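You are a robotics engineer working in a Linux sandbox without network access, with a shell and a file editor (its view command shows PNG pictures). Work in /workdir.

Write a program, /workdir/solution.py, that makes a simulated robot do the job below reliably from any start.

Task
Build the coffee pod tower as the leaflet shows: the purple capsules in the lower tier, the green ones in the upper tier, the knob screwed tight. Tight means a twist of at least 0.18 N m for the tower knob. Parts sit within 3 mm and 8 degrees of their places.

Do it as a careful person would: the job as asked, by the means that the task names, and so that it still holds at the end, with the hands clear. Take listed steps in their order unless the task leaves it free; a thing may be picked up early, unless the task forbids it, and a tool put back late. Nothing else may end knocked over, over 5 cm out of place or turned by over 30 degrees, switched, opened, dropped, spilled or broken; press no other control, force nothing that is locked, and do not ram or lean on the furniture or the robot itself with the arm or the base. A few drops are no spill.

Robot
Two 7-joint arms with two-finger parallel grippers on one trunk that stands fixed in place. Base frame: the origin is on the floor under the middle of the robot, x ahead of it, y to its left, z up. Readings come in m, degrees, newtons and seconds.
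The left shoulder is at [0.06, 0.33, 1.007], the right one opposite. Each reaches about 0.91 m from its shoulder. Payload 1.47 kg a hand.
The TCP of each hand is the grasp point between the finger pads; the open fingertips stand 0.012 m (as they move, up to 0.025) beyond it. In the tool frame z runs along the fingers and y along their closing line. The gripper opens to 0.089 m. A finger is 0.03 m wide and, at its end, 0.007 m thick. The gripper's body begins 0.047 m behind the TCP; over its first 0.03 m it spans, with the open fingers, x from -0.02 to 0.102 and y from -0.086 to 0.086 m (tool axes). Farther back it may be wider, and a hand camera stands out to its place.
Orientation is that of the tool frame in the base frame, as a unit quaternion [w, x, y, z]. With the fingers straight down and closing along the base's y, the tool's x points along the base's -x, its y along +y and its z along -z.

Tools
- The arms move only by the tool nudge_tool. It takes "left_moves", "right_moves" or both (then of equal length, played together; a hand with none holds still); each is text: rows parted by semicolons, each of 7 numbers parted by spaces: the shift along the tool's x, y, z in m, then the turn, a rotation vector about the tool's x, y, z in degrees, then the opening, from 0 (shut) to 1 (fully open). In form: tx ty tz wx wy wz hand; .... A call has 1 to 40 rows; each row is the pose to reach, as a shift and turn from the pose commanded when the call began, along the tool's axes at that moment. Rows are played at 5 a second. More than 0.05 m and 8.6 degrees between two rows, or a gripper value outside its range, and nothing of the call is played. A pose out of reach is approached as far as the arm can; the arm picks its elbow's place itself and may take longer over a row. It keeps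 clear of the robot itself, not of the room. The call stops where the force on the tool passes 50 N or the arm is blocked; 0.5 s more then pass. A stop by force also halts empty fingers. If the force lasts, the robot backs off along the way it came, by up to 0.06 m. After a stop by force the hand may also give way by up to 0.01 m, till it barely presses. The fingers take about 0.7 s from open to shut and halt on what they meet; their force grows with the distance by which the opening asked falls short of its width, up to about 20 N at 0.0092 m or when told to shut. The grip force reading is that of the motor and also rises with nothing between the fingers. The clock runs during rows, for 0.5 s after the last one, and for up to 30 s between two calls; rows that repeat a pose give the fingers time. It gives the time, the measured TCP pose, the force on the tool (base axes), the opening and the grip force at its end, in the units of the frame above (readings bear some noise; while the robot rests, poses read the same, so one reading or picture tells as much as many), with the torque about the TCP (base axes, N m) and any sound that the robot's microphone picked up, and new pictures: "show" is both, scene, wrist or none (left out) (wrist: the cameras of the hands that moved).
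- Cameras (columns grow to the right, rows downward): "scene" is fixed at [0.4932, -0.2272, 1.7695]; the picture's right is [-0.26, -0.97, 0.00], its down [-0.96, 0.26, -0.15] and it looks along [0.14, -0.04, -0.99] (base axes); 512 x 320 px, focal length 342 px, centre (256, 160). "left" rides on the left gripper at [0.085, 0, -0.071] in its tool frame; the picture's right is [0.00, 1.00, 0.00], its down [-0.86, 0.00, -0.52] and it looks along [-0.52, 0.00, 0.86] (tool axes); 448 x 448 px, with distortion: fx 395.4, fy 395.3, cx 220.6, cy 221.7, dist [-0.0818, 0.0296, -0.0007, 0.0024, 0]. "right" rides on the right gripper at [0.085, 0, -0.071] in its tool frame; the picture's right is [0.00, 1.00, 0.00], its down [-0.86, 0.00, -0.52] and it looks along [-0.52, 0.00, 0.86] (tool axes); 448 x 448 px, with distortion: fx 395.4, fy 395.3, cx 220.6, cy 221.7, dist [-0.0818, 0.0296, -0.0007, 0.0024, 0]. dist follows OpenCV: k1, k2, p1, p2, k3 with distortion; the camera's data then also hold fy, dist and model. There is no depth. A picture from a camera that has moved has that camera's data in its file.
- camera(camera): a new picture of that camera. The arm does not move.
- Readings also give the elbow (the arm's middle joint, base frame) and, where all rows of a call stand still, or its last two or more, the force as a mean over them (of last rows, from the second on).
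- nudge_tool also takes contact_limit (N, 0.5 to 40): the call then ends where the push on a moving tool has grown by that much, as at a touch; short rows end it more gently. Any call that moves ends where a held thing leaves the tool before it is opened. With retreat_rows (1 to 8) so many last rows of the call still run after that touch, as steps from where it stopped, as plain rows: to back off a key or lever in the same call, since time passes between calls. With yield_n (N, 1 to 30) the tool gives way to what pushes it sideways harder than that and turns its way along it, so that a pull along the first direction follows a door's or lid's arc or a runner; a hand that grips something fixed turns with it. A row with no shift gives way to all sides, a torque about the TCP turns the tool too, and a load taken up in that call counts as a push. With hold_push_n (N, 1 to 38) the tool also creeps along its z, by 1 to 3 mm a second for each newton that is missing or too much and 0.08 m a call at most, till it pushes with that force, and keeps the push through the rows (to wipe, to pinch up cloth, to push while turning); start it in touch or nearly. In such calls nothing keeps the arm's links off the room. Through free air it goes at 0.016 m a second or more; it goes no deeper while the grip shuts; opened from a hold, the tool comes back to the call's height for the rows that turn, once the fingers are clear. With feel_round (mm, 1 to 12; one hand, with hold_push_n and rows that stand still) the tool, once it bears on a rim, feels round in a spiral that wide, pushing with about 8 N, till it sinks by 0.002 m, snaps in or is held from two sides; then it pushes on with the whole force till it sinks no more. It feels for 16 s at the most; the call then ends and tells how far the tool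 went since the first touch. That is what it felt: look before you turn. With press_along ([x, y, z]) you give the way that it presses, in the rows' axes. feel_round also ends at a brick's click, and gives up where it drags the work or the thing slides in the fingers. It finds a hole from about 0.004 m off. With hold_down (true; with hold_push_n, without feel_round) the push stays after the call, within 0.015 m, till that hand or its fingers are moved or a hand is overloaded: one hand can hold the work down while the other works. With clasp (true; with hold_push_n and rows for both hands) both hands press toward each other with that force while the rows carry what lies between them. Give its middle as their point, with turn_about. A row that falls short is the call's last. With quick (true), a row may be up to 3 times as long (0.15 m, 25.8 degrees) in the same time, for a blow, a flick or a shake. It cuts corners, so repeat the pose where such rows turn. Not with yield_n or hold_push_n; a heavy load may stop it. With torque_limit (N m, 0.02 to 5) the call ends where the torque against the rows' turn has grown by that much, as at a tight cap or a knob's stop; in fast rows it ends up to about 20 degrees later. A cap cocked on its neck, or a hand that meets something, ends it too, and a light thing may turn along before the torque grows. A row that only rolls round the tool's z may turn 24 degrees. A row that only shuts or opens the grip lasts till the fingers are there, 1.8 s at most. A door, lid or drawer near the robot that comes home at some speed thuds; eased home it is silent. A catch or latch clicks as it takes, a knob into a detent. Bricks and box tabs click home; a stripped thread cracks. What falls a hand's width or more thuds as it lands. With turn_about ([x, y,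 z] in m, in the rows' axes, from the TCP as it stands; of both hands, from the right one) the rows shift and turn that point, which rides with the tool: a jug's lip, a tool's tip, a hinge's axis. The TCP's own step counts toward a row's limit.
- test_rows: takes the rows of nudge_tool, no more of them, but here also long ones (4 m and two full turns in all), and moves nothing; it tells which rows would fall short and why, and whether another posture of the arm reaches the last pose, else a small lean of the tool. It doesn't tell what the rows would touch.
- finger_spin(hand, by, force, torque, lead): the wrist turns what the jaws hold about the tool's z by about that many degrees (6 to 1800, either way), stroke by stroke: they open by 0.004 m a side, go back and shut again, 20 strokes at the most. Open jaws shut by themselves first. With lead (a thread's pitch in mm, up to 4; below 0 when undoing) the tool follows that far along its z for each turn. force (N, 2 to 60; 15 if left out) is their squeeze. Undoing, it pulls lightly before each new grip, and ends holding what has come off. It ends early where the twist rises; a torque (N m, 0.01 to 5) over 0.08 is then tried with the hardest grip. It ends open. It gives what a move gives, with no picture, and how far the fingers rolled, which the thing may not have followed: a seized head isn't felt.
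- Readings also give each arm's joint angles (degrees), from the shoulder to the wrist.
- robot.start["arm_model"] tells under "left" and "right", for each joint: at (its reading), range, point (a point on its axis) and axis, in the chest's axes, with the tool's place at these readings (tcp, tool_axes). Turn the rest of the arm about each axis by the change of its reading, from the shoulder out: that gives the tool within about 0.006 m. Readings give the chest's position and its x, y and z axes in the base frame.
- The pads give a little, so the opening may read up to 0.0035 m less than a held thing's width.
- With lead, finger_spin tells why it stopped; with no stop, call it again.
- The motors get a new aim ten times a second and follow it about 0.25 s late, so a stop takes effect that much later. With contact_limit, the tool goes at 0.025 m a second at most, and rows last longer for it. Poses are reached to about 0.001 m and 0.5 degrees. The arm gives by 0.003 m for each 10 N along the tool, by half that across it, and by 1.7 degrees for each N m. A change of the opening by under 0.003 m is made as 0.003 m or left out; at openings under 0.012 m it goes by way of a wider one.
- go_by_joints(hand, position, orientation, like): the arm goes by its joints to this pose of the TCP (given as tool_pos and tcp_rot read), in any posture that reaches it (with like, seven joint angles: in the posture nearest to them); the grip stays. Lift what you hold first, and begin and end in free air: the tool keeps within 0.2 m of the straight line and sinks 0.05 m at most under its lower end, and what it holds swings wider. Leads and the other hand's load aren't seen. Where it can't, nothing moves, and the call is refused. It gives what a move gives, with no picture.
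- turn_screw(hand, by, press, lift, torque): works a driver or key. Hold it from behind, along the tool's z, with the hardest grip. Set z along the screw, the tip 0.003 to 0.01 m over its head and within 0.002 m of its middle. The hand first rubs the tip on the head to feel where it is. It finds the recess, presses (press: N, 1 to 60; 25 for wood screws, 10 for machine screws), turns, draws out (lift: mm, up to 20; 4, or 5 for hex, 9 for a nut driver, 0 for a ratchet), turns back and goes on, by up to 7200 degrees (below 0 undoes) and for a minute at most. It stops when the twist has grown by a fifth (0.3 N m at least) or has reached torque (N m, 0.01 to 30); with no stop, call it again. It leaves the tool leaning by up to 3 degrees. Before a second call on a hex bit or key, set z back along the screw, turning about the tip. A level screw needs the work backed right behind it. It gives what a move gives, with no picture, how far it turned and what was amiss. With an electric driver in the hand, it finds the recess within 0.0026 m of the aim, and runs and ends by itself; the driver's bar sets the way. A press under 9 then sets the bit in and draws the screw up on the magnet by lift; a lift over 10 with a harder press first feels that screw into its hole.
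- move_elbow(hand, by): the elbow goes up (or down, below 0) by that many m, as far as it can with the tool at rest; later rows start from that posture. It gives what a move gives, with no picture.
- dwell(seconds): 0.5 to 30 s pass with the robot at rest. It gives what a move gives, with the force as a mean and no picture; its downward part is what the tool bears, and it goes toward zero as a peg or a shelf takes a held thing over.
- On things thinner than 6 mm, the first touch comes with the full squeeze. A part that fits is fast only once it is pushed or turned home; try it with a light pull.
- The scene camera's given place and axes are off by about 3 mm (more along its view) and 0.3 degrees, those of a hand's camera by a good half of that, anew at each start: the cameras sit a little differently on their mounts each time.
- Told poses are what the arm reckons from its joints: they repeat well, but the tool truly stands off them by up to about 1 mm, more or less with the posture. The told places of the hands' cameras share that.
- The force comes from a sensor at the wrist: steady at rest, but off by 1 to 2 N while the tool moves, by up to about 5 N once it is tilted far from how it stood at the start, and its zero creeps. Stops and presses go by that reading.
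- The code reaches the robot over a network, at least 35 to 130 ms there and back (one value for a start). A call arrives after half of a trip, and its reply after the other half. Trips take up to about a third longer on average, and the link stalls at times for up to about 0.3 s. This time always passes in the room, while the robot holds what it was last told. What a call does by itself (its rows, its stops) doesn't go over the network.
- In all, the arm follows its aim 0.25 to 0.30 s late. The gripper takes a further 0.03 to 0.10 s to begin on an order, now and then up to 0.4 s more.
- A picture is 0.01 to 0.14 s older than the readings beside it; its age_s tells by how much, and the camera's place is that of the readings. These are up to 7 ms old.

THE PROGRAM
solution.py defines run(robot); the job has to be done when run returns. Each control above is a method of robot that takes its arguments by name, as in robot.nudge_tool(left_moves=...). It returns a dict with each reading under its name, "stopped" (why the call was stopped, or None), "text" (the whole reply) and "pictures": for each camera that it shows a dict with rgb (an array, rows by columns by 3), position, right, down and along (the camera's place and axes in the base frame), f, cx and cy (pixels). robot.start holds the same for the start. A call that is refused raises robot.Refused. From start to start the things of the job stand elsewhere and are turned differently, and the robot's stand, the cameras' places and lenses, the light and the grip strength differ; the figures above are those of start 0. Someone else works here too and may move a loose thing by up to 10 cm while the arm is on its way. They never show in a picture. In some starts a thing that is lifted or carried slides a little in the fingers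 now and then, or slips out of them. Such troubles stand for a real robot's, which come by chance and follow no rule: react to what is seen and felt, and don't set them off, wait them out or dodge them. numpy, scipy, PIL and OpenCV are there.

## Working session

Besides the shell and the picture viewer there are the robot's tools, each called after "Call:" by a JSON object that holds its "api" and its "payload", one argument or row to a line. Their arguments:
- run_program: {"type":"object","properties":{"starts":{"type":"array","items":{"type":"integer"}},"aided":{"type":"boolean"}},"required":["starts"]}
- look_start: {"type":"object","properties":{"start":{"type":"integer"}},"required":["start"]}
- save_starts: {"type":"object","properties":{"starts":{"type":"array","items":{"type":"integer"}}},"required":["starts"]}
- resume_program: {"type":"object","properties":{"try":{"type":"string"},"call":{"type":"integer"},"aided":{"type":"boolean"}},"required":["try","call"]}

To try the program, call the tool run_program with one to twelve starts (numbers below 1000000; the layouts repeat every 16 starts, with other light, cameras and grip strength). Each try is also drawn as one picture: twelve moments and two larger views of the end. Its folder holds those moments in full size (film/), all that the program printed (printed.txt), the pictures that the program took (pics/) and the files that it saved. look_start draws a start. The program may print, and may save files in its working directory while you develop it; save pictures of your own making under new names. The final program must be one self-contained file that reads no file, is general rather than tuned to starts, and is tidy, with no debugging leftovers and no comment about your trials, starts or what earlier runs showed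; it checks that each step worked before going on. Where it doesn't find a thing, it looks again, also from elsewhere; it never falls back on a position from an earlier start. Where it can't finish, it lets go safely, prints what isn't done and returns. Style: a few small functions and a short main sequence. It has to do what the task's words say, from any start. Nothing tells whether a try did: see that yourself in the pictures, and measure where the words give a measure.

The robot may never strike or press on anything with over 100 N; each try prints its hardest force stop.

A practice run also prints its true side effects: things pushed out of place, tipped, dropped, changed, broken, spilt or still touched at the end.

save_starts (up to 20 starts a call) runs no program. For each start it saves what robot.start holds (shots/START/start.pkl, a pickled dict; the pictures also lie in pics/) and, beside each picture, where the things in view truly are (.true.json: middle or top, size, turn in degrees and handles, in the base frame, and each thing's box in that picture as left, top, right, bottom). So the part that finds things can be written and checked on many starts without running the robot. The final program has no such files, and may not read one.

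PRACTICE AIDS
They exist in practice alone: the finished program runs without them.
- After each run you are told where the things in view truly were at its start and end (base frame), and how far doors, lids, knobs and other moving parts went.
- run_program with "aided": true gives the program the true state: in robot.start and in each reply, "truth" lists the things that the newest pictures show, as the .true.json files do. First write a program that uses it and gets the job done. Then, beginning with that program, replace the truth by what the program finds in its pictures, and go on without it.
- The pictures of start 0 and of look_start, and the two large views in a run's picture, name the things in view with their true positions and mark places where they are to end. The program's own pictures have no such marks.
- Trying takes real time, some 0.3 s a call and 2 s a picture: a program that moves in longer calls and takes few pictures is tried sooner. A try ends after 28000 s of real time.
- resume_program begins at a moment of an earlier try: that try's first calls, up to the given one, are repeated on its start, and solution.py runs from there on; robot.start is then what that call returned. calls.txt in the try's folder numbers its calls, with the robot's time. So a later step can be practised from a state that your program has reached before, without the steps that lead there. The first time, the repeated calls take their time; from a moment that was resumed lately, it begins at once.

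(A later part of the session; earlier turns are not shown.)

Call:
{"api": "run_program", "payload": {
  "starts": [0,1,2,3,4,5,6,7],
  "aided": true
}}

```text
start 0: the program ran to its end; ended at 34 s after 24 calls; force stops 0; side effects: none; picture: runs/010_start0/film.png
truly, at the start (base frame, m): pod tower base middle [0.72, -0.282, 0.799], turned -94.0 degrees; pod tier middle [0.796, -0.11, 0.755], turned 0.0 degrees; purple coffee capsule middle [0.491, -0.078, 0.762], turned 42.0 degrees; purple coffee capsule middle [0.623, -0.043, 0.762], turned -92.0 degrees; purple coffee capsule middle [0.535, -0.287, 0.762], turned -79.0 degrees; purple coffee capsule middle [0.512, -0.507, 0.762], turned 110.0 degrees; pod tier middle [0.79, -0.462, 0.755], turned -99.0 degrees; green coffee capsule middle [0.482, -0.431, 0.762], turned -173.0 degrees; green coffee capsule middle [0.46, -0.185, 0.762], turned -18.0 degrees; green coffee capsule middle [0.641, -0.459, 0.762], turned 140.0 degrees; green coffee capsule middle [0.593, -0.129, 0.762], turned 164.0 degrees; spacer sleeve middle [0.607, -0.211, 0.756], turned -52.0 degrees; tower knob middle [0.6, -0.358, 0.755], turned 150.0 degrees; label middle [0.66, 0.065, 0.815], turned -90.0 degrees; label feeder middle [0.696, 0.065, 0.777], turned -90.0 degrees; mailer right inner wall middle [0.603, 0.182, 0.741], turned to 0.0 degrees (shut 90.0, open 0.0)
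truly, at the end (base frame, m): pod tower base middle [0.72, -0.282, 0.799], turned -94.0 degrees; pod tier middle [0.796, -0.11, 0.755], turned 0.0 degrees; purple coffee capsule middle [0.491, -0.078, 0.762], turned 42.0 degrees; purple coffee capsule middle [0.623, -0.043, 0.762], turned -92.0 degrees; purple coffee capsule middle [0.535, -0.287, 0.762], turned -79.0 degrees; pod tier middle [0.79, -0.462, 0.755], turned -99.0 degrees; green coffee capsule middle [0.482, -0.431, 0.762], turned -173.0 degrees; green coffee capsule middle [0.46, -0.185, 0.762], turned -18.0 degrees; green coffee capsule middle [0.593, -0.129, 0.762], turned 164.0 degrees; spacer sleeve middle [0.607, -0.211, 0.756], turned -52.0 degrees; tower knob middle [0.6, -0.358, 0.755], turned 150.0 degrees; pod tower leaflet middle [1.012, -0.257, 0.873], turned -92.0 degrees; mailer front wall middle [0.502, 0.395, 0.741], turned to 0.0 degrees (shut 90.0, open 0.0); mailer right front ear middle [0.503, 0.265, 0.741], turned to -0.0 degrees (shut 90.0, open 0.0); label middle [0.66, 0.065, 0.815], turned -90.0 degrees; label feeder middle [0.696, 0.065, 0.777], turned -90.0 degrees
truly, parts that move: mailer right inner wall turns from 90 (shut) to 0 (open) degrees: 0 at the start, 0 to 0 on the way, 0 at the end; mailer front wall turns from 90 (shut) to 0 (open) degrees: 0 at the start, 0 to 0 on the way, 0 at the end; mailer right front ear turns from 90 (shut) to 0 (open) degrees: -0 at the start, -0 to -0 on the way, -0 at the end
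  0.  ] w 0.0888 0.1 t 2.6  
move r p [ 0.4496 -0.2497  1.08  ] err [-0.4  0.3  0. ] yl -180.0 0.1 q [-57 -30  52 113  24  87 170] el [0.029, -0.2059, 1.2759] F [-0.1  0.  -0.4] T [ 0.   -0.02  0.  ] w 0.0888 0.1 t 4.4  
joints r p [ 0.42   -0.2501  1.1   ] err None yl 0.2 19.8 q [ 54 -42 -26 132 -29  71  37] el [-0.017, -0.475, 1.2551] F [-0.4  0.   0.2] T [ 0.   -0.04  0.  ] w 0.0888 0.1 t 7.8  
move r p [ 0.3799 -0.29    1.0998] err [-0.1  0.  -0.2] yl -60.2 39.9 q [ 31 -36   3 135 -38  85  99] el [-0.0519, -0.3939, 1.275] F [ 0.  -0.1  0.1] T [0.02 0.02 0.01] w 0.0888 0.0 t 10.3  
move r p [ 0.5798 -0.2901  1.0996] err [-0.2 -0.1 -0.4] yl -30.0 45.3 q [ 30 -15 -14 124 -50  46  73] el [0.0451, -0.354, 1.3029] F [ 0.3 -0.1  0.3] T [ 0.01  0.05 -0.01] w 0.0888 0.0 t 12.4  
move r p [ 0.6201 -0.1994  1.1006] err [0.1 0.6 0.6] yl 10.2 45.0 q [ 45 -10 -31 125 -19  20  18] el [0.0729, -0.355, 1.3029] F [-0.1 -0.5  0.1] T [ 0.04 -0.01  0.05] w 0.0888 0.1 t 14.3  
move r p [ 0.5808 -0.0195  1.0994] err [ 0.8  0.5 -0.6] yl 29.8 39.8 q [ 55  -2 -24 114  -3  28   3] el [0.1001, -0.31, 1.3009] F [-0.3 -0.4  0. ] T [ 0.05 -0.03  0.01] w 0.0888 0.0 t 16.2  
move r p [ 0.3797 -0.0208  1.0994] err [-0.3 -0.8 -0.6] yl 30.0 31.4 q [ 59 -29 -10 134 -20  47  30] el [0.0171, -0.4178, 1.2881] F [-0.4 -0.3 -0.4] T [ 0.05 -0.07  0.  ] w 0.0888 0.0 t 18.3  
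move r p [ 0.3802 -0.2005  1.1012] err [ 0.2 -0.5  1.2] yl -0.1 30.9 q [ 44 -49  -9 144 -28  62  45] el [-0.0681, -0.4659, 1.2391] F [-0.4 -0.4 -0.2] T [ 0.06 -0.06  0.04] w 0.0888 0.2 t 20.2  
move r p [ 0.72   -0.2809  0.9992] err [ 0.   1.1 -0.8] yl -85.8 -0.1 q [ 13  46 -20  47  14  89  85] el [0.3011, -0.2919, 1.177] F [-0.2  0.1  0.1] T [ 0.   -0.03  0.  ] w 0.0888 0.1 t 23.6  
move r p [ 0.72   -0.2821  0.9198] err [ 0.  -0.1 -0.2] yl -85.7 0.0 q [ 17  44 -22  64  16  74  82] el [0.2931, -0.2779, 1.1852] F [-0.1  0.2 -0.2] T [-0.02 -0.03  0.  ] w 0.0888 0.0 t 24.9  
move r p [ 0.7205 -0.2816  0.94  ] err [0.5 0.4 0. ] yl 3.9 5.0 q [ 9 36 -7 72  4 67 -2] el [0.2741, -0.3028, 1.213] F [-0.3  0.  -0.2] T [-0.01 -0.05  0.  ] w 0.0888 0.1 t 28.2  
move r p [ 0.7198 -0.2822  0.9199] err [-0.2 -0.2 -0.1] yl 94.3 0.2 q [ -2  42   9  64  -6  74 -87] el [0.296, -0.328, 1.1879] F [ 0.   0.  -0.1] T [ 0.   -0.01  0.  ] w 0.0888 0.1 t 31.5  
move r p [ 0.7197 -0.282   0.9208] err [-0.3  0.   0.8] yl 64.1 24.8 q [-13  33  14  85  18  54 -76] el [0.261, -0.3639, 1.2241] F [-0.3 -0.4  0. ] T [ 0.06 -0.05 -0.02] w 0.0888 0.2 t 33.4

start 1: the program crashed; ended at 9 s after 4 calls; force stops 0; side effects: pressed on wall left with the arm or base; picture: runs/010_start1/film.png
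truly, at the start (base frame, m): pod tower base middle [0.65, -0.24, 0.799], turned 175.0 degrees; pod tier middle [0.674, -0.06, 0.755], turned -58.0 degrees; purple coffee capsule middle [0.468, -0.229, 0.762], turned 16.0 degrees; purple coffee capsule middle [0.526, -0.34, 0.762], turned -60.0 degrees; purple coffee capsule middle [0.444, -0.025, 0.762], turned -89.0 degrees; purple coffee capsule middle [0.399, -0.468, 0.762], turned 34.0 degrees; pod tier middle [0.692, -0.457, 0.755], turned 88.0 degrees; green coffee capsule middle [0.363, -0.376, 0.762], turned 44.0 degrees; green coffee capsule middle [0.426, 0.072, 0.762], turned 8.0 degrees; green coffee capsule middle [0.5, -0.435, 0.762], turned 22.0 degrees; green coffee capsule middle [0.376, -0.283, 0.762], turned 89.0 degrees; spacer sleeve middle [0.408, -0.202, 0.756], turned 77.0 degrees; tower knob middle [0.444, -0.336, 0.755], turned 152.0 degrees; label middle [0.56, 0.115, 0.815], turned -90.0 degrees; label feeder middle [0.596, 0.115, 0.777], turned -90.0 degrees; mailer right inner wall middle [0.503, 0.232, 0.741], turned to 0.0 degrees (shut 90.0, open 0.0)
truly, at the end (base frame, m): pod tower base middle [0.65, -0.24, 0.799], turned 175.0 degrees; pod tier middle [0.674, -0.06, 0.755], turned -58.0 degrees; purple coffee capsule middle [0.468, -0.229, 0.762], turned 16.0 degrees; purple coffee capsule middle [0.526, -0.34, 0.762], turned -60.0 degrees; purple coffee capsule middle [0.444, -0.025, 0.762], turned -89.0 degrees; purple coffee capsule middle [0.399, -0.468, 0.762], turned 34.0 degrees; pod tier middle [0.692, -0.457, 0.755], turned 88.0 degrees; green coffee capsule middle [0.363, -0.376, 0.762], turned 44.0 degrees; green coffee capsule middle [0.426, 0.072, 0.762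], turned 8.0 degrees; green coffee capsule middle [0.5, -0.435, 0.762], turned 22.0 degrees; green coffee capsule middle [0.376, -0.283, 0.762], turned 89.0 degrees; spacer sleeve middle [0.408, -0.202, 0.756], turned 77.0 degrees; tower knob middle [0.444, -0.336, 0.755], turned 152.0 degrees; mailer right inner wall middle [0.503, 0.232, 0.741], turned to 0.0 degrees (shut 90.0, open 0.0); label middle [0.56, 0.115, 0.815], turned -90.0 degrees; label feeder middle [0.596, 0.115, 0.777], turned -90.0 degrees
truly, parts that move: mailer right inner wall turns from 90 (shut) to 0 (open) degrees: 0 at the start, 0 to 0 on the way, 0 at the end
move l p [0.4198 0.3299 1.0799] err [-0.2 -0.1 -0.1] yl -180.0 -0.0 q [  15  -24  -12  121   -5   82 -175] el [-0.0051, 0.3579, 1.2962] F [ 0.1 -0.4  0.1] T [0.04 0.01 0.  ] w 0.0888 0.0 t 2.6  
move r p [ 0.4498 -0.2501  1.0802] err [-0.2 -0.1  0.2] yl -179.9 -0.1 q [-69 -40  57 112  32  92 162] el [0.041, -0.16, 1.25] F [-0.3 -0.1  0.3] T [ 0.02 -0.06  0.  ] w 0.0888 0.1 t 4.4  
joints r p [ 0.4106 -0.2808  1.131 ] err None yl -24.3 19.1 q [ 32 -40 -13 130 -18  73  49] el [-0.061, -0.4201, 1.264] F [ 0.1 -0.1 -0.1] T [ 0.01 -0.01 -0.01] w 0.0888 0.1 t 9.2 stopped (right hand): the arm was blocked (forearm on something outside); the commanded pose is now the measured one ['the right forearm leant on something, up to 205 N', 'hardest press of base, trunk or arm so far: 203 N', 'stops so far: 1', 'stopped (right hand): the arm was blocked (forearm on something outside); the commanded pose is now the measured one']
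Traceback (most recent call last):
  File "solution.py", line 60, in run
    A.move(p,yaw,lean); A.look('survey')
    ~~~~~~^^^^^^^^^^^^
  File "solution.py", line 33, in move
    rep=s.play([s.row((a+d*k/n)[:3],ori(*(a+d*k/n)[3:])) for k in ks],**kw)
  File "solution.py", line 23, in play
    return s.take(s.r.nudge_tool(**{s.side+'_moves':txt},**kw))
                  ~~~~~~~~~~~~~~^^^^^^^^^^^^^^^^^^^^^^^^^^^^^^
Refused: row 1 steps farther than a row can; nothing moved

start 2: the program crashed; ended at 11 s after 4 calls; force stops 0; side effects: pressed on wall left with the arm or base; picture: runs/010_start2/film.png
truly, at the start (base frame, m): pod tower base middle [0.553, -0.211, 0.799], turned 92.0 degrees; pod tier middle [0.535, -0.052, 0.755], turned 76.0 degrees; purple coffee capsule middle [0.392, -0.01, 0.762], turned -68.0 degrees; purple coffee capsule middle [0.426, -0.312, 0.762], turned -33.0 degrees; purple coffee capsule middle [0.329, 0.084, 0.762], turned -149.0 degrees; purple coffee capsule middle [0.369, -0.42, 0.762], turned -105.0 degrees; pod tier middle [0.617, -0.4, 0.755], turned -156.0 degrees; green coffee capsule middle [0.439, -0.222, 0.762], turned 47.0 degrees; green coffee capsule middle [0.391, -0.093, 0.762], turned -110.0 degrees; green coffee capsule middle [0.663, -0.206, 0.762], turned -46.0 degrees; green coffee capsule middle [0.331, -0.201, 0.762], turned -59.0 degrees; spacer sleeve middle [0.647, -0.12, 0.756], turned -96.0 degrees; tower knob middle [0.47, -0.445, 0.755], turned 6.0 degrees; label middle [0.51, 0.115, 0.815], turned -90.0 degrees; label feeder middle [0.546, 0.115, 0.777], turned -90.0 degrees; mailer right inner wall middle [0.453, 0.232, 0.741], turned to 0.0 degrees (shut 90.0,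 open 0.0)
truly, at the end (base frame, m): pod tower base middle [0.553, -0.211, 0.799], turned 92.0 degrees; pod tier middle [0.535, -0.052, 0.755], turned 76.0 degrees; purple coffee capsule middle [0.392, -0.01, 0.762], turned -68.0 degrees; purple coffee capsule middle [0.426, -0.312, 0.762], turned -33.0 degrees; purple coffee capsule middle [0.329, 0.084, 0.762], turned -149.0 degrees; purple coffee capsule middle [0.369, -0.42, 0.762], turned -105.0 degrees; pod tier middle [0.617, -0.4, 0.755], turned -156.0 degrees; green coffee capsule middle [0.439, -0.222, 0.762], turned 47.0 degrees; green coffee capsule middle [0.391, -0.093, 0.762], turned -110.0 degrees; green coffee capsule middle [0.663, -0.206, 0.762], turned -46.0 degrees; green coffee capsule middle [0.331, -0.201, 0.762], turned -59.0 degrees; spacer sleeve middle [0.647, -0.12, 0.756], turned -96.0 degrees; tower knob middle [0.47, -0.445, 0.755], turned 6.0 degrees; label middle [0.51, 0.115, 0.815], turned -90.0 degrees; mailer right inner wall middle [0.453, 0.232, 0.741], turned to 0.0 degrees (shut 90.0, open 0.0); label feeder middle [0.546, 0.115, 0.777], turned -90.0 degrees
truly, parts that move: mailer right inner wall turns from 90 (shut) to 0 (open) degrees: 0 at the start, 0 to 0 on the way, 0 at the end
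move l p [0.4199 0.3301 1.0802] err [-0.1  0.1  0.2] yl -180.0 -0.0 q [  14  -24  -12  121   -4   82 -176] el [-0.0049, 0.3579, 1.296] F [ 0.  -0.1  0.4] T [ 0.01 -0.01  0.01] w 0.0887 0.0 t 2.6  
move r p [ 0.4501 -0.25    1.0804] err [0.1 0.  0.4] yl -179.9 0.1 q [-65 -37  56 113  30  90 164] el [0.0372, -0.174, 1.2601] F [0. 0. 0.] T [0.   0.01 0.  ] w 0.0887 0.0 t 4.6  
joints r p [ 0.4129 -0.2821  1.1291] err None yl -23.6 19.7 q [ 33 -40 -13 130 -20  72  49] el [-0.0579, -0.4202, 1.265] F [-0.2 -0.2 -0.2] T [ 0.01 -0.02 -0.01] w 0.0887 0.0 t 10.5 stopped (right hand): the arm was blocked (forearm on something outside); the commanded pose is now the measured one ['the right forearm leant on something, up to 162 N', 'hardest press of base, trunk or arm so far: 160 N', 'stops so far: 1', 'stopped (right hand): the arm was blocked (forearm on something outside); the commanded pose is now the measured one']
Traceback (most recent call last):
  File "solution.py", line 60, in run
    A.move(p,yaw,lean); A.look('survey')
    ~~~~~~^^^^^^^^^^^^
  File "solution.py", line 33, in move
    rep=s.play([s.row((a+d*k/n)[:3],ori(*(a+d*k/n)[3:])) for k in ks],**kw)
  File "solution.py", line 23, in play
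    return s.take(s.r.nudge_tool(**{s.side+'_moves':txt},**kw))
                  ~~~~~~~~~~~~~~^^^^^^^^^^^^^^^^^^^^^^^^^^^^^^
Refused: row 1 steps farther than a row can; nothing moved

start 3: the program crashed; ended at 8 s after 4 calls; force stops 0; side effects: none; picture: runs/010_start3/film.png
truly, at the start (base frame, m): pod tower base middle [0.705, -0.193, 0.799], turned -87.0 degrees; pod tier middle [0.712, -0.027, 0.755], turned -95.0 degrees; purple coffee capsule middle [0.514, 0.076, 0.762], turned -22.0 degrees; purple coffee capsule middle [0.439, -0.123, 0.762], turned -26.0 degrees; purple coffee capsule middle [0.566, -0.094, 0.762], turned 64.0 degrees; purple coffee capsule middle [0.399, -0.316, 0.762], turned -40.0 degrees; pod tier middle [0.689, -0.373, 0.755], turned -91.0 degrees; green coffee capsule middle [0.432, -0.43, 0.762], turned 40.0 degrees; green coffee capsule middle [0.416, 0.055, 0.762], turned -56.0 degrees; green coffee capsule middle [0.544, -0.182, 0.762], turned -154.0 degrees; green coffee capsule middle [0.44, -0.032, 0.762], turned -64.0 degrees; spacer sleeve middle [0.537, -0.422, 0.756], turned 73.0 degrees; tower knob middle [0.486, -0.345, 0.755], turned 37.0 degrees; label middle [0.611, 0.165, 0.815], turned -90.0 degrees; label feeder middle [0.646, 0.165, 0.777], turned -90.0 degrees; mailer right inner wall middle [0.553, 0.282, 0.741], turned to 0.0 degrees (shut 90.0, open 0.0)
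truly, at the end (base frame, m): pod tower base middle [0.705, -0.193, 0.799], turned -87.0 degrees; pod tier middle [0.712, -0.027, 0.755], turned -95.0 degrees; purple coffee capsule middle [0.514, 0.076, 0.762], turned -22.0 degrees; purple coffee capsule middle [0.439, -0.123, 0.762], turned -26.0 degrees; purple coffee capsule middle [0.566, -0.094, 0.762], turned 64.0 degrees; purple coffee capsule middle [0.399, -0.316, 0.762], turned -40.0 degrees; pod tier middle [0.689, -0.373, 0.755], turned -91.0 degrees; green coffee capsule middle [0.432, -0.43, 0.762], turned 40.0 degrees; green coffee capsule middle [0.416, 0.055, 0.762], turned -56.0 degrees; green coffee capsule middle [0.544, -0.182, 0.762], turned -154.0 degrees; green coffee capsule middle [0.44, -0.032, 0.762], turned -64.0 degrees; spacer sleeve middle [0.537, -0.422, 0.756], turned 73.0 degrees; tower knob middle [0.486, -0.345, 0.755], turned 37.0 degrees; mailer right front ear middle [0.453, 0.365, 0.741], turned to -0.0 degrees (shut 90.0, open 0.0); mailer right wall top middle [0.553, 0.319, 0.741], turned to 0.0 degrees (shut 90.0, open 0.0); label middle [0.611, 0.165, 0.815], turned -90.0 degrees
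truly, parts that move: mailer right inner wall turns from 90 (shut) to 0 (open) degrees: 0 at the start, 0 to 0 on the way, 0 at the end; mailer right front ear turns from 90 (shut) to 0 (open) degrees: -0 at the start, -0 to -0 on the way, -0 at the end; mailer right wall top turns from 90 (shut) to 0 (open) degrees: 0 at the start, 0 to 0 on the way, 0 at the end; mailer right outer wall turns from 90 (shut) to 0 (open) degrees: 0 at the start, 0 to 0 on the way, 0 at the end
move l p [0.4202 0.3301 1.0807] err [0.2 0.1 0.7] yl -180.0 -0.0 q [  20  -24  -16  121   -6   83 -174] el [-0.0038, 0.37, 1.2951] F [ 0.5 -0.3  0.1] T [0.04 0.08 0.  ] w 0.0889 0.0 t 2.4  
move r p [ 0.4497 -0.2498  1.0798] err [-0.3  0.2 -0.2] yl -180.0 0.0 q [-67 -38  56 113  31  91 163] el [0.039, -0.1671, 1.2549] F [0.1 0.1 0. ] T [-0.03  0.02  0.01] w 0.0889 0.0 t 4.1  
joints r p [ 0.3918 -0.2841  1.1556] err None yl -54.3 15.2 q [ 13 -41   1 127  -9  76  71] el [-0.0871, -0.364, 1.2639] F [ 0.   0.6 -0.7] T [-0.09 -0.02 -0.02] w 0.0889 0.2 t 7.5 stopped (right hand): the arm was blocked (forearm on something outside); the commanded pose is now the measured one ['the right forearm leant on something, up to 50 N', 'hardest press of base, trunk or arm so far: 49 N', 'stops so far: 1', 'stopped (right hand): the arm was blocked (forearm on something outside); the commanded pose is now the measured one']
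Traceback (most recent call last):
  File "solution.py", line 60, in run
    A.move(p,yaw,lean); A.look('survey')
    ~~~~~~^^^^^^^^^^^^
  File "solution.py", line 33, in move
    rep=s.play([s.row((a+d*k/n)[:3],ori(*(a+d*k/n)[3:])) for k in ks],**kw)
  File "solution.py", line 23, in play
    return s.take(s.r.nudge_tool(**{s.side+'_moves':txt},**kw))
                  ~~~~~~~~~~~~~~^^^^^^^^^^^^^^^^^^^^^^^^^^^^^^
Refused: row 1 steps farther than a row can; nothing moved

start 4: the program crashed; ended at 7 s after 4 calls; force stops 0; side effects: none; picture: runs/010_start4/film.png
truly, at the start (base frame, m): pod tower base middle [0.693, -0.181, 0.799], turned 11.0 degrees; pod tier middle [0.609, 0.006, 0.755], turned 6.0 degrees; purple coffee capsule middle [0.481, 0.105, 0.762], turned -90.0 degrees; purple coffee capsule middle [0.481, -0.297, 0.762], turned 75.0 degrees; purple coffee capsule middle [0.454, -0.191, 0.762], turned 56.0 degrees; purple coffee capsule middle [0.514, -0.41, 0.762], turned 14.0 degrees; pod tier middle [0.662, -0.364, 0.755], turned -114.0 degrees; green coffee capsule middle [0.345, -0.239, 0.762], turned -102.0 degrees; green coffee capsule middle [0.372, 0.062, 0.762], turned 120.0 degrees; green coffee capsule middle [0.358, -0.128, 0.762], turned -122.0 degrees; green coffee capsule middle [0.37, -0.385, 0.762], turned 70.0 degrees; spacer sleeve middle [0.453, -0.388, 0.756], turned -90.0 degrees; tower knob middle [0.423, -0.043, 0.755], turned -39.0 degrees; label middle [0.561, 0.165, 0.815], turned -90.0 degrees; label feeder middle [0.596, 0.165, 0.777], turned -90.0 degrees; mailer right inner wall middle [0.503, 0.282, 0.741], turned to 0.0 degrees (shut 90.0, open 0.0)
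truly, at the end (base frame, m): pod tower base middle [0.693, -0.181, 0.799], turned 11.0 degrees; pod tier middle [0.609, 0.006, 0.755], turned 6.0 degrees; purple coffee capsule middle [0.481, 0.105, 0.762], turned -90.0 degrees; purple coffee capsule middle [0.481, -0.297, 0.762], turned 75.0 degrees; purple coffee capsule middle [0.454, -0.191, 0.762], turned 56.0 degrees; purple coffee capsule middle [0.514, -0.41, 0.762], turned 14.0 degrees; pod tier middle [0.662, -0.364, 0.755], turned -114.0 degrees; green coffee capsule middle [0.345, -0.239, 0.762], turned -102.0 degrees; green coffee capsule middle [0.372, 0.062, 0.762], turned 120.0 degrees; green coffee capsule middle [0.358, -0.128, 0.762], turned -122.0 degrees; green coffee capsule middle [0.37, -0.385, 0.762], turned 70.0 degrees; spacer sleeve middle [0.453, -0.388, 0.756], turned -90.0 degrees; tower knob middle [0.423, -0.043, 0.755], turned -39.0 degrees; mailer right front ear middle [0.403, 0.365, 0.741], turned to -0.0 degrees (shut 90.0, open 0.0); label middle [0.561, 0.165, 0.815], turned -90.0 degrees; mailer right wall top middle [0.503, 0.319, 0.741], turned to 0.0 degrees (shut 90.0, open 0.0)
truly, parts that move: mailer right inner wall turns from 90 (shut) to 0 (open) degrees: 0 at the start, 0 to 0 on the way, 0 at the end; mailer right front ear turns from 90 (shut) to 0 (open) degrees: -0 at the start, -0 to -0 on the way, -0 at the end; mailer right wall top turns from 90 (shut) to 0 (open) degrees: 0 at the start, 0 to 0 on the way, 0 at the end
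move l p [0.4197 0.3303 1.0801] err [-0.3  0.3  0.1] yl -180.1 0.0 q [  16  -24  -12  121   -5   82 -175] el [-0.0051, 0.3601, 1.2962] F [-0.5 -0.4 -0.3] T [ 0.07 -0.08  0.01] w 0.0889 0.1 t 2.4  
move r p [ 0.4498 -0.2492  1.0801] err [-0.2  0.8  0.1] yl -179.8 0.1 q [-57 -30  52 113  23  87 170] el [0.0289, -0.207, 1.2761] F [-0.1  0.   0. ] T [ 0.   -0.01  0.01] w 0.0889 0.1 t 3.8  
joints r p [ 0.4007 -0.2744  1.1441] err None yl -55.8 15.5 q [ 15 -38   1 127 -10  75  74] el [-0.076, -0.3642, 1.2699] F [ 0.1 -0.2  0.1] T [0.02 0.01 0.  ] w 0.0889 0.0 t 7.2 stopped (right hand): the arm was blocked (forearm on something outside); the commanded pose is now the measured one ['the right forearm leant on something, up to 50 N', 'hardest press of base, trunk or arm so far: 37 N', 'stops so far: 1', 'stopped (right hand): the arm was blocked (forearm on something outside); the commanded pose is now the measured one']
Traceback (most recent call last):
  File "solution.py", line 60, in run
    A.move(p,yaw,lean); A.look('survey')
    ~~~~~~^^^^^^^^^^^^
  File "solution.py", line 33, in move
    rep=s.play([s.row((a+d*k/n)[:3],ori(*(a+d*k/n)[3:])) for k in ks],**kw)
  File "solution.py", line 23, in play
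    return s.take(s.r.nudge_tool(**{s.side+'_moves':txt},**kw))
                  ~~~~~~~~~~~~~~^^^^^^^^^^^^^^^^^^^^^^^^^^^^^^
Refused: row 1 steps farther than a row can; nothing moved

start 5: the program crashed; ended at 8 s after 4 calls; force stops 0; side effects: none; picture: runs/010_start5/film.png
truly, at the start (base frame, m): pod tower base middle [0.542, -0.203, 0.799], turned -103.0 degrees; pod tier middle [0.593, -0.007, 0.755], turned -117.0 degrees; purple coffee capsule middle [0.351, 0.033, 0.762], turned -90.0 degrees; purple coffee capsule middle [0.4, -0.38, 0.762], turned 99.0 degrees; purple coffee capsule middle [0.35, -0.093, 0.762], turned 87.0 degrees; purple coffee capsule middle [0.321, -0.405, 0.762], turned 96.0 degrees; pod tier middle [0.601, -0.379, 0.755], turned 104.0 degrees; green coffee capsule middle [0.433, -0.056, 0.762], turned 18.0 degrees; green coffee capsule middle [0.368, 0.133, 0.762], turned 73.0 degrees; green coffee capsule middle [0.374, -0.257, 0.762], turned 90.0 degrees; green coffee capsule middle [0.379, -0.178, 0.762], turned 117.0 degrees; spacer sleeve middle [0.319, -0.244, 0.756], turned -113.0 degrees; tower knob middle [0.654, -0.197, 0.755], turned 144.0 degrees; label middle [0.51, 0.165, 0.815], turned -90.0 degrees; label feeder middle [0.546, 0.165, 0.777], turned -90.0 degrees; mailer right inner wall middle [0.453, 0.282, 0.741], turned to 0.0 degrees (shut 90.0, open 0.0)
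truly, at the end (base frame, m): pod tower base middle [0.542, -0.203, 0.799], turned -103.0 degrees; pod tier middle [0.593, -0.007, 0.755], turned -117.0 degrees; purple coffee capsule middle [0.351, 0.033, 0.762], turned -90.0 degrees; purple coffee capsule middle [0.4, -0.38, 0.762], turned 99.0 degrees; purple coffee capsule middle [0.35, -0.093, 0.762], turned 87.0 degrees; purple coffee capsule middle [0.321, -0.405, 0.762], turned 96.0 degrees; pod tier middle [0.601, -0.379, 0.755], turned 104.0 degrees; green coffee capsule middle [0.433, -0.056, 0.762], turned 18.0 degrees; green coffee capsule middle [0.368, 0.133, 0.762], turned 73.0 degrees; green coffee capsule middle [0.374, -0.257, 0.762], turned 90.0 degrees; green coffee capsule middle [0.379, -0.178, 0.762], turned 117.0 degrees; spacer sleeve middle [0.319, -0.244, 0.756], turned -113.0 degrees; tower knob middle [0.654, -0.197, 0.755], turned 144.0 degrees; label middle [0.51, 0.165, 0.815], turned -90.0 degrees; mailer right wall top middle [0.453, 0.319, 0.741], turned to 0.0 degrees (shut 90.0, open 0.0); mailer right outer wall middle [0.453, 0.357, 0.741], turned to 0.0 degrees (shut 90.0, open 0.0)
truly, parts that move: mailer right inner wall turns from 90 (shut) to 0 (open) degrees: 0 at the start, 0 to 0 on the way, 0 at the end; mailer right wall top turns from 90 (shut) to 0 (open) degrees: 0 at the start, 0 to 0 on the way, 0 at the end; mailer right outer wall turns from 90 (shut) to 0 (open) degrees: 0 at the start, 0 to 0 on the way, 0 at the end
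move l p [0.4202 0.3296 1.0793] err [ 0.2 -0.4 -0.7] yl -179.9 -0.0 q [  16  -24  -12  121   -5   82 -175] el [-0.0049, 0.3599, 1.2959] F [-0.2 -0.1  0. ] T [ 0.01 -0.04  0.  ] w 0.0888 0.1 t 2.6  
move r p [ 0.4501 -0.2499  1.0802] err [0.1 0.1 0.2] yl -179.9 0.1 q [-62 -34  54 113  27  88 167] el [0.0328, -0.19, 1.2681] F [-0.1 -0.4 -0.1] T [ 0.06 -0.02 -0.01] w 0.0888 0.0 t 4.2  
joints r p [ 0.3967 -0.2793  1.1491] err None yl -54.9 15.4 q [ 14 -40   1 127 -10  75  72] el [-0.082, -0.3649, 1.266] F [-0.6 -0.1  0.6] T [ 0.01 -0.06  0.  ] w 0.0888 0.2 t 7.7 stopped (right hand): the arm was blocked (forearm on something outside); the commanded pose is now the measured one ['the right forearm leant on something, up to 54 N', 'hardest press of base, trunk or arm so far: 46 N', 'stops so far: 1', 'stopped (right hand): the arm was blocked (forearm on something outside); the commanded pose is now the measured one']
Traceback (most recent call last):
  File "solution.py", line 60, in run
    A.move(p,yaw,lean); A.look('survey')
    ~~~~~~^^^^^^^^^^^^
  File "solution.py", line 33, in move
    rep=s.play([s.row((a+d*k/n)[:3],ori(*(a+d*k/n)[3:])) for k in ks],**kw)
  File "solution.py", line 23, in play
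    return s.take(s.r.nudge_tool(**{s.side+'_moves':txt},**kw))
                  ~~~~~~~~~~~~~~^^^^^^^^^^^^^^^^^^^^^^^^^^^^^^
Refused: row 1 steps farther than a row can; nothing moved

start 6: the program crashed; ended at 8 s after 4 calls; force stops 0; side effects: none; picture: runs/010_start6/film.png
truly, at the start (base frame, m): pod tower base middle [0.721, -0.188, 0.799], turned -92.0 degrees; pod tier middle [0.792, -0.03, 0.755], turned -94.0 degrees; purple coffee capsule middle [0.561, -0.067, 0.762], turned 180.0 degrees; purple coffee capsule middle [0.493, -0.255, 0.762], turned -164.0 degrees; purple coffee capsule middle [0.569, 0.071, 0.762], turned 6.0 degrees; purple coffee capsule middle [0.506, -0.342, 0.762], turned -116.0 degrees; pod tier middle [0.777, -0.341, 0.755], turned -73.0 degrees; green coffee capsule middle [0.595, -0.412, 0.762], turned 76.0 degrees; green coffee capsule middle [0.826, -0.145, 0.762], turned 169.0 degrees; green coffee capsule middle [0.59, -0.282, 0.762], turned -65.0 degrees; green coffee capsule middle [0.634, -0.054, 0.762], turned 89.0 degrees; spacer sleeve middle [0.792, 0.117, 0.756], turned -44.0 degrees; tower knob middle [0.481, -0.097, 0.755], turned 63.0 degrees; label middle [0.66, 0.165, 0.815], turned -90.0 degrees; label feeder middle [0.696, 0.165, 0.777], turned -90.0 degrees
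truly, at the end (base frame, m): pod tower base middle [0.721, -0.188, 0.799], turned -92.0 degrees; pod tier middle [0.792, -0.03, 0.755], turned -94.0 degrees; purple coffee capsule middle [0.561, -0.067, 0.762], turned 180.0 degrees; purple coffee capsule middle [0.493, -0.255, 0.762], turned -164.0 degrees; purple coffee capsule middle [0.569, 0.071, 0.762], turned 6.0 degrees; purple coffee capsule middle [0.506, -0.342, 0.762], turned -116.0 degrees; pod tier middle [0.777, -0.341, 0.755], turned -73.0 degrees; green coffee capsule middle [0.595, -0.412, 0.762], turned 76.0 degrees; green coffee capsule middle [0.826, -0.145, 0.762], turned 169.0 degrees; green coffee capsule middle [0.59, -0.282, 0.762], turned -65.0 degrees; green coffee capsule middle [0.634, -0.054, 0.762], turned 89.0 degrees; spacer sleeve middle [0.792, 0.117, 0.756], turned -44.0 degrees; tower knob middle [0.481, -0.097, 0.755], turned 63.0 degrees; mailer right front ear middle [0.503, 0.365, 0.741], turned to -0.0 degrees (shut 90.0, open 0.0); mailer right wall top middle [0.603, 0.319, 0.741], turned to 0.0 degrees (shut 90.0, open 0.0); mailer right outer wall middle [0.603, 0.357, 0.741], turned to 0.0 degrees (shut 90.0, open 0.0)
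truly, parts that move: mailer right front ear turns from 90 (shut) to 0 (open) degrees: -0 at the start, -0 to -0 on the way, -0 at the end; mailer right wall top turns from 90 (shut) to 0 (open) degrees: 0 at the start, 0 to 0 on the way, 0 at the end; mailer right outer wall turns from 90 (shut) to 0 (open) degrees: 0 at the start, 0 to 0 on the way, 0 at the end
move l p [0.4205 0.33   1.0795] err [ 0.5  0.  -0.5] yl -179.9 0.0 q [  16  -24  -13  121   -5   82 -175] el [-0.004, 0.3611, 1.296] F [0.1 0.1 0. ] T [-0.01  0.01  0.  ] w 0.0887 0.0 t 2.4  
move r p [ 0.4502 -0.2502  1.0799] err [ 0.2 -0.2 -0.1] yl -179.9 0.1 q [-63 -35  55 113  28  89 166] el [0.0339, -0.1829, 1.265] F [ 0.1 -0.3 -0.1] T [0.04 0.01 0.  ] w 0.0887 0.0 t 3.8  
joints r p [ 0.3959 -0.2805  1.15  ] err None yl -54.2 15.4 q [ 14 -40   1 127  -9  75  71] el [-0.0827, -0.364, 1.266] F [ 0.1  0.4 -0.1] T [-0.05  0.   -0.02] w 0.0887 0.1 t 7.7 stopped (right hand): the arm was blocked (forearm on something outside); the commanded pose is now the measured one ['the right forearm leant on something, up to 55 N', 'hardest press of base, trunk or arm so far: 54 N', 'stops so far: 1', 'stopped (right hand): the arm was blocked (forearm on something outside); the commanded pose is now the measured one']
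Traceback (most recent call last):
  File "solution.py", line 60, in run
    A.move(p,yaw,lean); A.look('survey')
    ~~~~~~^^^^^^^^^^^^
  File "solution.py", line 33, in move
    rep=s.play([s.row((a+d*k/n)[:3],ori(*(a+d*k/n)[3:])) for k in ks],**kw)
  File "solution.py", line 23, in play
    return s.take(s.r.nudge_tool(**{s.side+'_moves':txt},**kw))
                  ~~~~~~~~~~~~~~^^^^^^^^^^^^^^^^^^^^^^^^^^^^^^
Refused: row 1 steps farther than a row can; nothing moved

start 7: the program ran to its end; ended at 34 s after 24 calls; force stops 0; side effects: none; picture: runs/010_start7/film.png
truly, at the start (base frame, m): pod tower base middle [0.628, -0.295, 0.799], turned 86.0 degrees; pod tier middle [0.616, -0.09, 0.755], turned -85.0 degrees; purple coffee capsule middle [0.392, -0.164, 0.762], turned 114.0 degrees; purple coffee capsule middle [0.368, -0.258, 0.762], turned 7.0 degrees; purple coffee capsule middle [0.345, -0.498, 0.762], turned -90.0 degrees; purple coffee capsule middle [0.385, -0.41, 0.762], turned -121.0 degrees; pod tier middle [0.634, -0.437, 0.755], turned -86.0 degrees; green coffee capsule middle [0.463, -0.288, 0.762], turned -175.0 degrees; green coffee capsule middle [0.49, -0.133, 0.762], turned 15.0 degrees; green coffee capsule middle [0.485, -0.534, 0.762], turned 52.0 degrees; green coffee capsule middle [0.376, -0.007, 0.762], turned 90.0 degrees; spacer sleeve middle [0.529, -0.299, 0.756], turned -96.0 degrees; tower knob middle [0.631, -0.539, 0.755], turned -23.0 degrees; label middle [0.51, 0.065, 0.815], turned -90.0 degrees; label feeder middle [0.546, 0.065, 0.777], turned -90.0 degrees; mailer right inner wall middle [0.453, 0.182, 0.741], turned to 0.0 degrees (shut 90.0, open 0.0)
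truly, at the end (base frame, m): pod tower base middle [0.628, -0.295, 0.799], turned 86.0 degrees; pod tier middle [0.616, -0.09, 0.755], turned -85.0 degrees; purple coffee capsule middle [0.392, -0.164, 0.762], turned 114.0 degrees; purple coffee capsule middle [0.368, -0.258, 0.762], turned 7.0 degrees; purple coffee capsule middle [0.385, -0.41, 0.762], turned -121.0 degrees; pod tier middle [0.634, -0.437, 0.755], turned -86.0 degrees; green coffee capsule middle [0.463, -0.288, 0.762], turned -175.0 degrees; green coffee capsule middle [0.49, -0.133, 0.762], turned 15.0 degrees; green coffee capsule middle [0.376, -0.007, 0.762], turned 90.0 degrees; spacer sleeve middle [0.529, -0.299, 0.756], turned -96.0 degrees; pod tower leaflet middle [0.814, -0.223, 0.873], turned -90.0 degrees; mailer middle [0.453, 0.395, 0.741], turned -90.0 degrees; mailer right outer wall middle [0.453, 0.257, 0.741], turned to 0.0 degrees (shut 90.0, open 0.0); mailer right front ear middle [0.353, 0.265, 0.741], turned to -0.0 degrees (shut 90.0, open 0.0); mailer front wall middle [0.352, 0.395, 0.741], turned to 0.0 degrees (shut 90.0, open 0.0); mailer right wall top middle [0.453, 0.219, 0.741], turned to 0.0 degrees (shut 90.0, open 0.0)
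truly, parts that move: mailer right inner wall turns from 90 (shut) to 0 (open) degrees: 0 at the start, 0 to 0 on the way, 0 at the end; mailer right outer wall turns from 90 (shut) to 0 (open) degrees: 0 at the start, 0 to 0 on the way, 0 at the end; mailer right wall top turns from 90 (shut) to 0 (open) degrees: 0 at the start, 0 to 0 on the way, 0 at the end; mailer right back ear turns from 90 (shut) to 0 (open) degrees: 0 at the start, 0 to 0 on the way, 0 at the end; mailer right front ear turns from 90 (shut) to 0 (open) degrees: -0 at the start, -0 to -0 on the way, -0 at the end; mailer front wall turns from 90 (shut) to 0 (open) degrees: 0 at the start, 0 to 0 on the way, 0 at the end; mailer back wall turns from 90 (shut) to 0 (open) degrees: -0 at the start, -0 to -0 on the way, -0 at the end
  0.01  0.01] w 0.0887 0.1 t 2.6  
move r p [ 0.4495 -0.2497  1.0803] err [-0.5  0.3  0.3] yl -180.0 0.0 q [-68 -39  56 112  31  91 163] el [0.0388, -0.164, 1.2539] F [ 0.2 -0.1 -0.1] T [0.02 0.03 0.  ] w 0.0887 0.1 t 4.7  
joints r p [ 0.42   -0.2503  1.1005] err None yl 0.0 19.9 q [ 53 -42 -25 132 -28  71  36] el [-0.0201, -0.472, 1.256] F [-0.1  0.5 -0.2] T [-0.06 -0.02 -0.02] w 0.0887 0.0 t 8.0  
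move r p [ 0.3804 -0.2902  1.0999] err [ 0.4 -0.2 -0.1] yl -59.7 40.1 q [ 30 -36   4 135 -38  84  98] el [-0.0529, -0.3911, 1.2752] F [ 0.3  0.2 -1.1] T [-0.12 -0.02 -0.03] w 0.0887 0.1 t 10.5  
move r p [ 0.5798 -0.2907  1.0992] err [-0.2 -0.7 -0.8] yl -30.3 44.9 q [ 29 -15 -14 124 -50  46  73] el [0.0439, -0.3531, 1.303] F [-0.3  0.2 -1. ] T [-0.07 -0.14  0.03] w 0.0887 0.0 t 12.4  
move r p [ 0.6199 -0.1999  1.1004] err [-0.1  0.1  0.4] yl 10.0 45.1 q [ 43 -10 -29 125 -20  20  18] el [0.0721, -0.354, 1.3031] F [-0.1  0.6 -1.1] T [-0.03 -0.13 -0.05] w 0.0887 0.1 t 14.5  
move r p [ 0.5795 -0.0192  1.0997] err [-0.5  0.8 -0.3] yl 30.2 40.1 q [ 54  -2 -23 115  -3  27   3] el [0.0991, -0.3109, 1.302] F [ 0.2  0.5 -0.7] T [-0.03 -0.02 -0.03] w 0.0887 0.1 t 16.6  
move r p [ 0.3795 -0.0209  1.1003] err [-0.5 -0.9  0.3] yl 30.0 30.9 q [ 58 -29  -9 133 -19  47  29] el [0.016, -0.4159, 1.288] F [-0.1  0.2 -0.9] T [ 0.02 -0.07  0.  ] w 0.0887 0.0 t 18.5  
move r p [ 0.3796 -0.1995  1.1004] err [-0.4  0.5  0.4] yl 0.1 31.0 q [ 42 -49  -8 144 -27  61  44] el [-0.073, -0.4609, 1.2389] F [-0.3  0.1 -0.8] T [ 0.   -0.09  0.01] w 0.0887 0.0 t 20.4  
move r p [ 0.6283 -0.2959  1.0001] err [ 0.3 -0.9  0.1] yl -86.6 0.1 q [ 20  19 -21  88   7  74  86] el [0.201, -0.2969, 1.2671] F [0.1 0.1 0. ] T [-0.01  0.01  0.02] w 0.0887 0.1 t 23.7  
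move r p [ 0.6273 -0.2944  0.9206] err [-0.7  0.6  0.6] yl -86.6 -0.0 q [ 20  22 -20  97   8  62  85] el [0.2132, -0.2921, 1.259] F [0.2 0.  0.5] T [0.   0.03 0.02] w 0.0887 0.1 t 25.1  
move r p [ 0.6284 -0.2951  0.9399] err [ 0.4 -0.1 -0.1] yl 3.6 5.0 q [ 10  17  -7 102   3  57  -2] el [0.193, -0.3131, 1.273] F [ 0.1 -0.1 -0.1] T [0.02 0.02 0.01] w 0.0887 0.1 t 28.5  
move r p [ 0.6282 -0.2955  0.9197] err [ 0.2 -0.5 -0.3] yl 93.4 -0.0 q [  2  21   2  97  -1  62 -89] el [0.2152, -0.3231, 1.2608] F [0.  0.1 0. ] T [-0.01  0.    0.01] w 0.0887 0.0 t 31.8  
move r p [ 0.6279 -0.2947  0.9208] err [-0.1  0.3  0.8] yl 63.7 25.0 q [ -7  15   4 110  30  49 -86] el [0.1879, -0.343, 1.2759] F [0.3 0.3 0. ] T [-0.03  0.04  0.01] w 0.0887 0.1 t 33.7
```

```bash
cd /workdir && cat > kin.py <<'EOF'
import numpy as np,re,glob,pickle
from scipy.spatial.transform import Rotation as Rot
def Rz(d): c,s=np.cos(np.radians(d)),np.sin(np.radians(d)); return np.array([[c,-s,0],[s,c,0],[0,0,1]])
def Ry(d): c,s=np.cos(np.radians(d)),np.sin(np.radians(d)); return np.array([[c,0,s],[0,1,0],[-s,0,c]])
def ori(yaw=0,lean=0): return Rz(yaw)@np.diag([1.,-1,-1])@Ry(lean)
S=np.array([0.06,-0.33,1.007])
def fk(q):
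    R1=Rz(q[0]);R2=R1@Ry(q[1]);R3=R2@Rz(q[2]);R4=R3@Ry(q[3]);R5=R4@Rz(q[4]);R6=R5@Ry(q[5]);R7=R6@Rz(q[6])
    E=S+R3@[0.0525,0,0.293];W=E+R4@[-0.0775,0,0.3425];F=W+R6@[-0.076,0,0.097];P=F+0.15*R6[:,2]
    ax=[R1[:,2],R2[:,1],R3[:,2],R4[:,1],R5[:,2],R6[:,1],R7[:,2]];pt=[S,S,S,E,W,W,F]
    J=np.array([[*np.cross(a,P-p),*a] for a,p in zip(ax,pt)]).T
    return P,R7,J,E,W
def parse(f):
    out=[]
    for l in open(f):
        m=re.search(r'^(\w+).* r p \[(.*?)\].*yl (\S+) (\S+) q \[(.*?)\] el \[(.*?)\]',l)
        if m: out.append((m[1],np.array(m[2].split(),float),float(m[3]),float(m[4]),np.array(m[5].split(),float),np.array(eval(m[6]))))
    return out
EOF
cat > t.py <<'EOF'
from kin import *
L=parse('runs/010_start0/printed.txt')
for l in L[:3]:
    P,R,J,E,W=fk(l[4]); print(P-l[1],E-l[5],np.round(R.T@ori(l[2],l[3]),2).tolist())
def follow(q,a,b,Wt=np.ones(7),n=40):
    q=q.copy()
    for k in range(1,n+1):
        t=a+(b-a)*k/n
        for _ in range(2):
            P,R,J,E,W=fk(q); e=np.r_[t[:3]-P,Rot.from_matrix(ori(*t[3:])@FL@R.T).as_rotvec()]
            q+=np.degrees(Wt*(np.linalg.pinv(J*Wt)@e))
    return q
FL=np.round(ori(L[0][2],L[0][3]).T@fk(L[0][4])[1])
for f in ['runs/010_start0','runs/004_start2']:
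  L=parse(f+'/printed.txt')
  for a,b in zip(L,L[1:]):
    if b[0]!='move' or np.abs(a[4]-b[4]).max()<12: continue
    q=follow(a[4],np.r_[a[1],a[2],a[3]],np.r_[b[1],b[2],b[3]])
    print(a[4].astype(int),'->',b[4].astype(int),'pred-true',np.round(q-b[4]).astype(int)[:3],'el',np.round((fk(q)[3]-b[5])*1000))
EOF
python3 t.py | head -50
```

```text
[ 0.0009615  -0.00124455  0.00198177] [ 0.00115212 -0.0021787   0.00100656] [[-1.0, -0.01, -0.0], [0.01, -1.0, 0.01], [-0.0, 0.01, 1.0]]
[0.0013469  0.00174267 0.00136542] [0.00099231 0.00122981 0.00121549] [[-1.0, 0.0, 0.0], [-0.0, -1.0, 0.0], [0.0, 0.0, 1.0]]
[-0.00051441 -0.00244283  0.00080622] [-0.00078051 -0.00059979 -0.00014159] [[-1.0, -0.01, -0.0], [0.01, -1.0, -0.0], [-0.0, -0.0, 1.0]]
[ 54 -42 -26 132 -29  71  37] -> [ 31 -36   3 135 -38  85  99] pred-true [ 1  1 -1] el [ 3. -2.  1.]
[ 31 -36   3 135 -38  85  99] -> [ 30 -15 -14 124 -50  46  73] pred-true [ 0  0 -1] el [-1. -1.  0.]
[ 30 -15 -14 124 -50  46  73] -> [ 45 -10 -31 125 -19  20  18] pred-true [ 1 -1 -1] el [ 0. -1.  0.]
[ 45 -10 -31 125 -19  20  18] -> [ 55  -2 -24 114  -3  28   3] pred-true [ 2  0 -2] el [-0. -1.  0.]
[ 55  -2 -24 114  -3  28   3] -> [ 59 -29 -10 134 -20  47  30] pred-true [-3  0  3] el [-6.  4.  0.]
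[ 59 -29 -10 134 -20  47  30] -> [ 44 -49  -9 144 -28  62  45] pred-true [-1  0  1] el [-3.  3. -0.]
[ 44 -49  -9 144 -28  62  45] -> [ 13  46 -20  47  14  89  85] pred-true [ 1 -1 -2] el [-2.  3.  2.]
[ 13  46 -20  47  14  89  85] -> [ 17  44 -22  64  16  74  82] pred-true [-1  0  2] el [ 0. -4.  0.]
[ 17  44 -22  64  16  74  82] -> [ 9 36 -7 72  4 67 -2] pred-true [0 0 0] el [ 0.  1. -1.]
[ 9 36 -7 72  4 67 -2] -> [ -2  42   9  64  -6  74 -87] pred-true [1 0 0] el [-0.  1.  1.]
[ -2  42   9  64  -6  74 -87] -> [-13  33  14  85  18  54 -76] pred-true [0 0 0] el [-0.  1.  0.]
[-65 -36  55 119  29  85 161] -> [-27 -20  29 120  10  77  -2] pred-true [-2  0  2] el [-0.  3.  0.]
[-27 -20  29 120  10  77  -2] -> [-86 -34 110  86   2  80  87] pred-true [-2  4  6] el [  6. -13.   8.]
[-86 -34 110  86   2  80  87] -> [-90 -47 121 104  12  53  92] pred-true [0 0 1] el [ 1. -1.  1.]
[-91 -50 124 105  13  50  93] -> [-85 -39 114 100   6  63  91] pred-true [0 0 0] el [-0.  1. -1.]
[-85 -39 114 100   6  63  91] -> [-73 -20  93 129 -12  38  74] pred-true [ 1 -1 -1] el [-2.  2. -1.]
[-98 -34 121 134   0  18  74] -> [-75 -22  95 130  -9  35  73] pred-true [0 0 0] el [ 0. -1. -0.]
[-75 -22  95 130  -9  35  73] -> [-30   1  74 121  -1  59  45] pred-true [-1 -1  1] el [-3.  2.  0.]
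[-30   1  74 121  -1  59  45] -> [-16  18  62 128 -22  46  60] pred-true [-1  0  0] el [ 1. -1. -1.]
[-13  23  57 129 -28  42  64] -> [-32   0  75 122   0  59  44] pred-true [ 1  0 -1] el [-0.  0.  0.]
[-32   0  75 122   0  59  44] -> [-44   8  65 117  -8  60  68] pred-true [ 2 -1 -2] el [-1.  3.  1.]
[-44   8  65 117  -8  60  68] -> [-33  21  54 124 -24  45  79] pred-true [-1  1  1] el [ 2. -3. -1.]
[-32  24  52 125 -28  43  82] -> [-41   7  62 117  -8  60  68] pred-true [-3  1  3] el [ 0. -3.  0.]
[-41   7  62 117  -8  60  68] -> [-39 -24  39 140  17  60 -12] pred-true [ 1  1 -1] el [ 0. -3.  0.]
[-39 -24  39 140  17  60 -12] -> [-41 -11  45 148  12  40  -6] pred-true [-1  0  1] el [-0.  1. -1.]
[-41 -11  45 148  12  40  -6] -> [-44   1  47 150  -1  30   4] pred-true [0 0 0] el [-0.  0. -0.]
[-43  -4  46 149   6  34  -2] -> [-41 -24  40 140  18  61 -12] pred-true [ 3  1 -2] el [-1. -6.  1.]
[-41 -24  40 140  18  61 -12] -> [-36   1  46 121   0  58 -36] pred-true [-2  0  2] el [ 0.  0. -0.]
[-36   1  46 121   0  58 -36] -> [-35  14  46 129 -16  42 -26] pred-true [ 2  0 -3] el [-0.  3.  1.]
[-34  17  44 129 -18  40 -24] -> [-38   0  48 121   0  58 -37] pred-true [-1  0  1] el [ 0. -0. -0.]
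[-38   0  48 121   0  58 -37] -> [ -7  16  69 114 -17  62  70] pred-true [-1  0  1] el [ 1. -1. -0.]
[ -7  16  69 114 -17  62  70] -> [  2  26  59 120 -29  50  77] pred-true [0 0 0] el [0. 0. 0.]
[  6  29  54 121 -33  46  80] -> [ -8  15  70 114 -16  61  69] pred-true [ 1  0 -2] el [-2.  2.  1.]
[ -8  15  70 114 -16  61  69] -> [-34  20  49 103 -17  64  64] pred-true [-1  1  1] el [ 0. -2. -0.]
[-34  20  49 103 -17  64  64] -> [-30  30  44 110 -26  50  69] pred-true [ 0  0 -1] el [-0.  1.  0.]
[-29  32  41 110 -28  48  71] -> [-32  20  47 103 -16  64  63] pred-true [-2  1  2] el [ 0. -4. -1.]
[-32  20  47 103 -16  64  63] -> [ -41  -30   23  147   13   61 -107] pred-true [ 2  0 -2] el [-1. -6.  1.]
[ -41  -30   23  147   13   61 -107] -> [ -41  -18   26  156   12   41 -105] pred-true [-1  0  1] el [ 1.  2. -0.]
[ -41  -18   26  156   12   41 -105] -> [ -42   -8   27  159    8   29 -102] pred-true [-1  0  1] el [ 1.  1. -1.]
[ -41  -12   26  158    9   34 -103] -> [ -42  -30   23  147   13   61 -108] pred-true [ 3  0 -2] el [-2. -7.  2.]
[ -42  -30   23  147   13   61 -108] -> [-25  24  49  99 -20  66 -17] pred-true [0 0 0] el [-1.  0.  0.]
[-25  24  49  99 -20  66 -17] -> [-21  32  43 106 -27  52 -12] pred-true [-1  1  1] el [ 0. -2. -1.]
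[-19  34  41 106 -29  50 -11] -> [-23  23  47  99 -18  66 -18] pred-true [-1  1  1] el [ 1. -2. -1.]
[-23  23  47  99 -18  66 -18] -> [ -4  36  35  77 -20  73  37] pred-true [ 0  0 -1] el [-0.  2.  1.]
[ -4  36  35  77 -20  73  37] -> [ -3  42  31  85 -24  60  39] pred-true [-1  0  1] el [ 1. -3. -0.]
[ -3  45  31  86 -25  56  41] -> [ -4  36  33  78 -20  71  37] pred-true [0 0 1] el [ 1. -2. -1.]
[ -4  36  33  78 -20  71  37] -> [-24  12  40 112  -9  59  18] pred-true [ 2 -1 -2] el [-1.  2.  0.]
```

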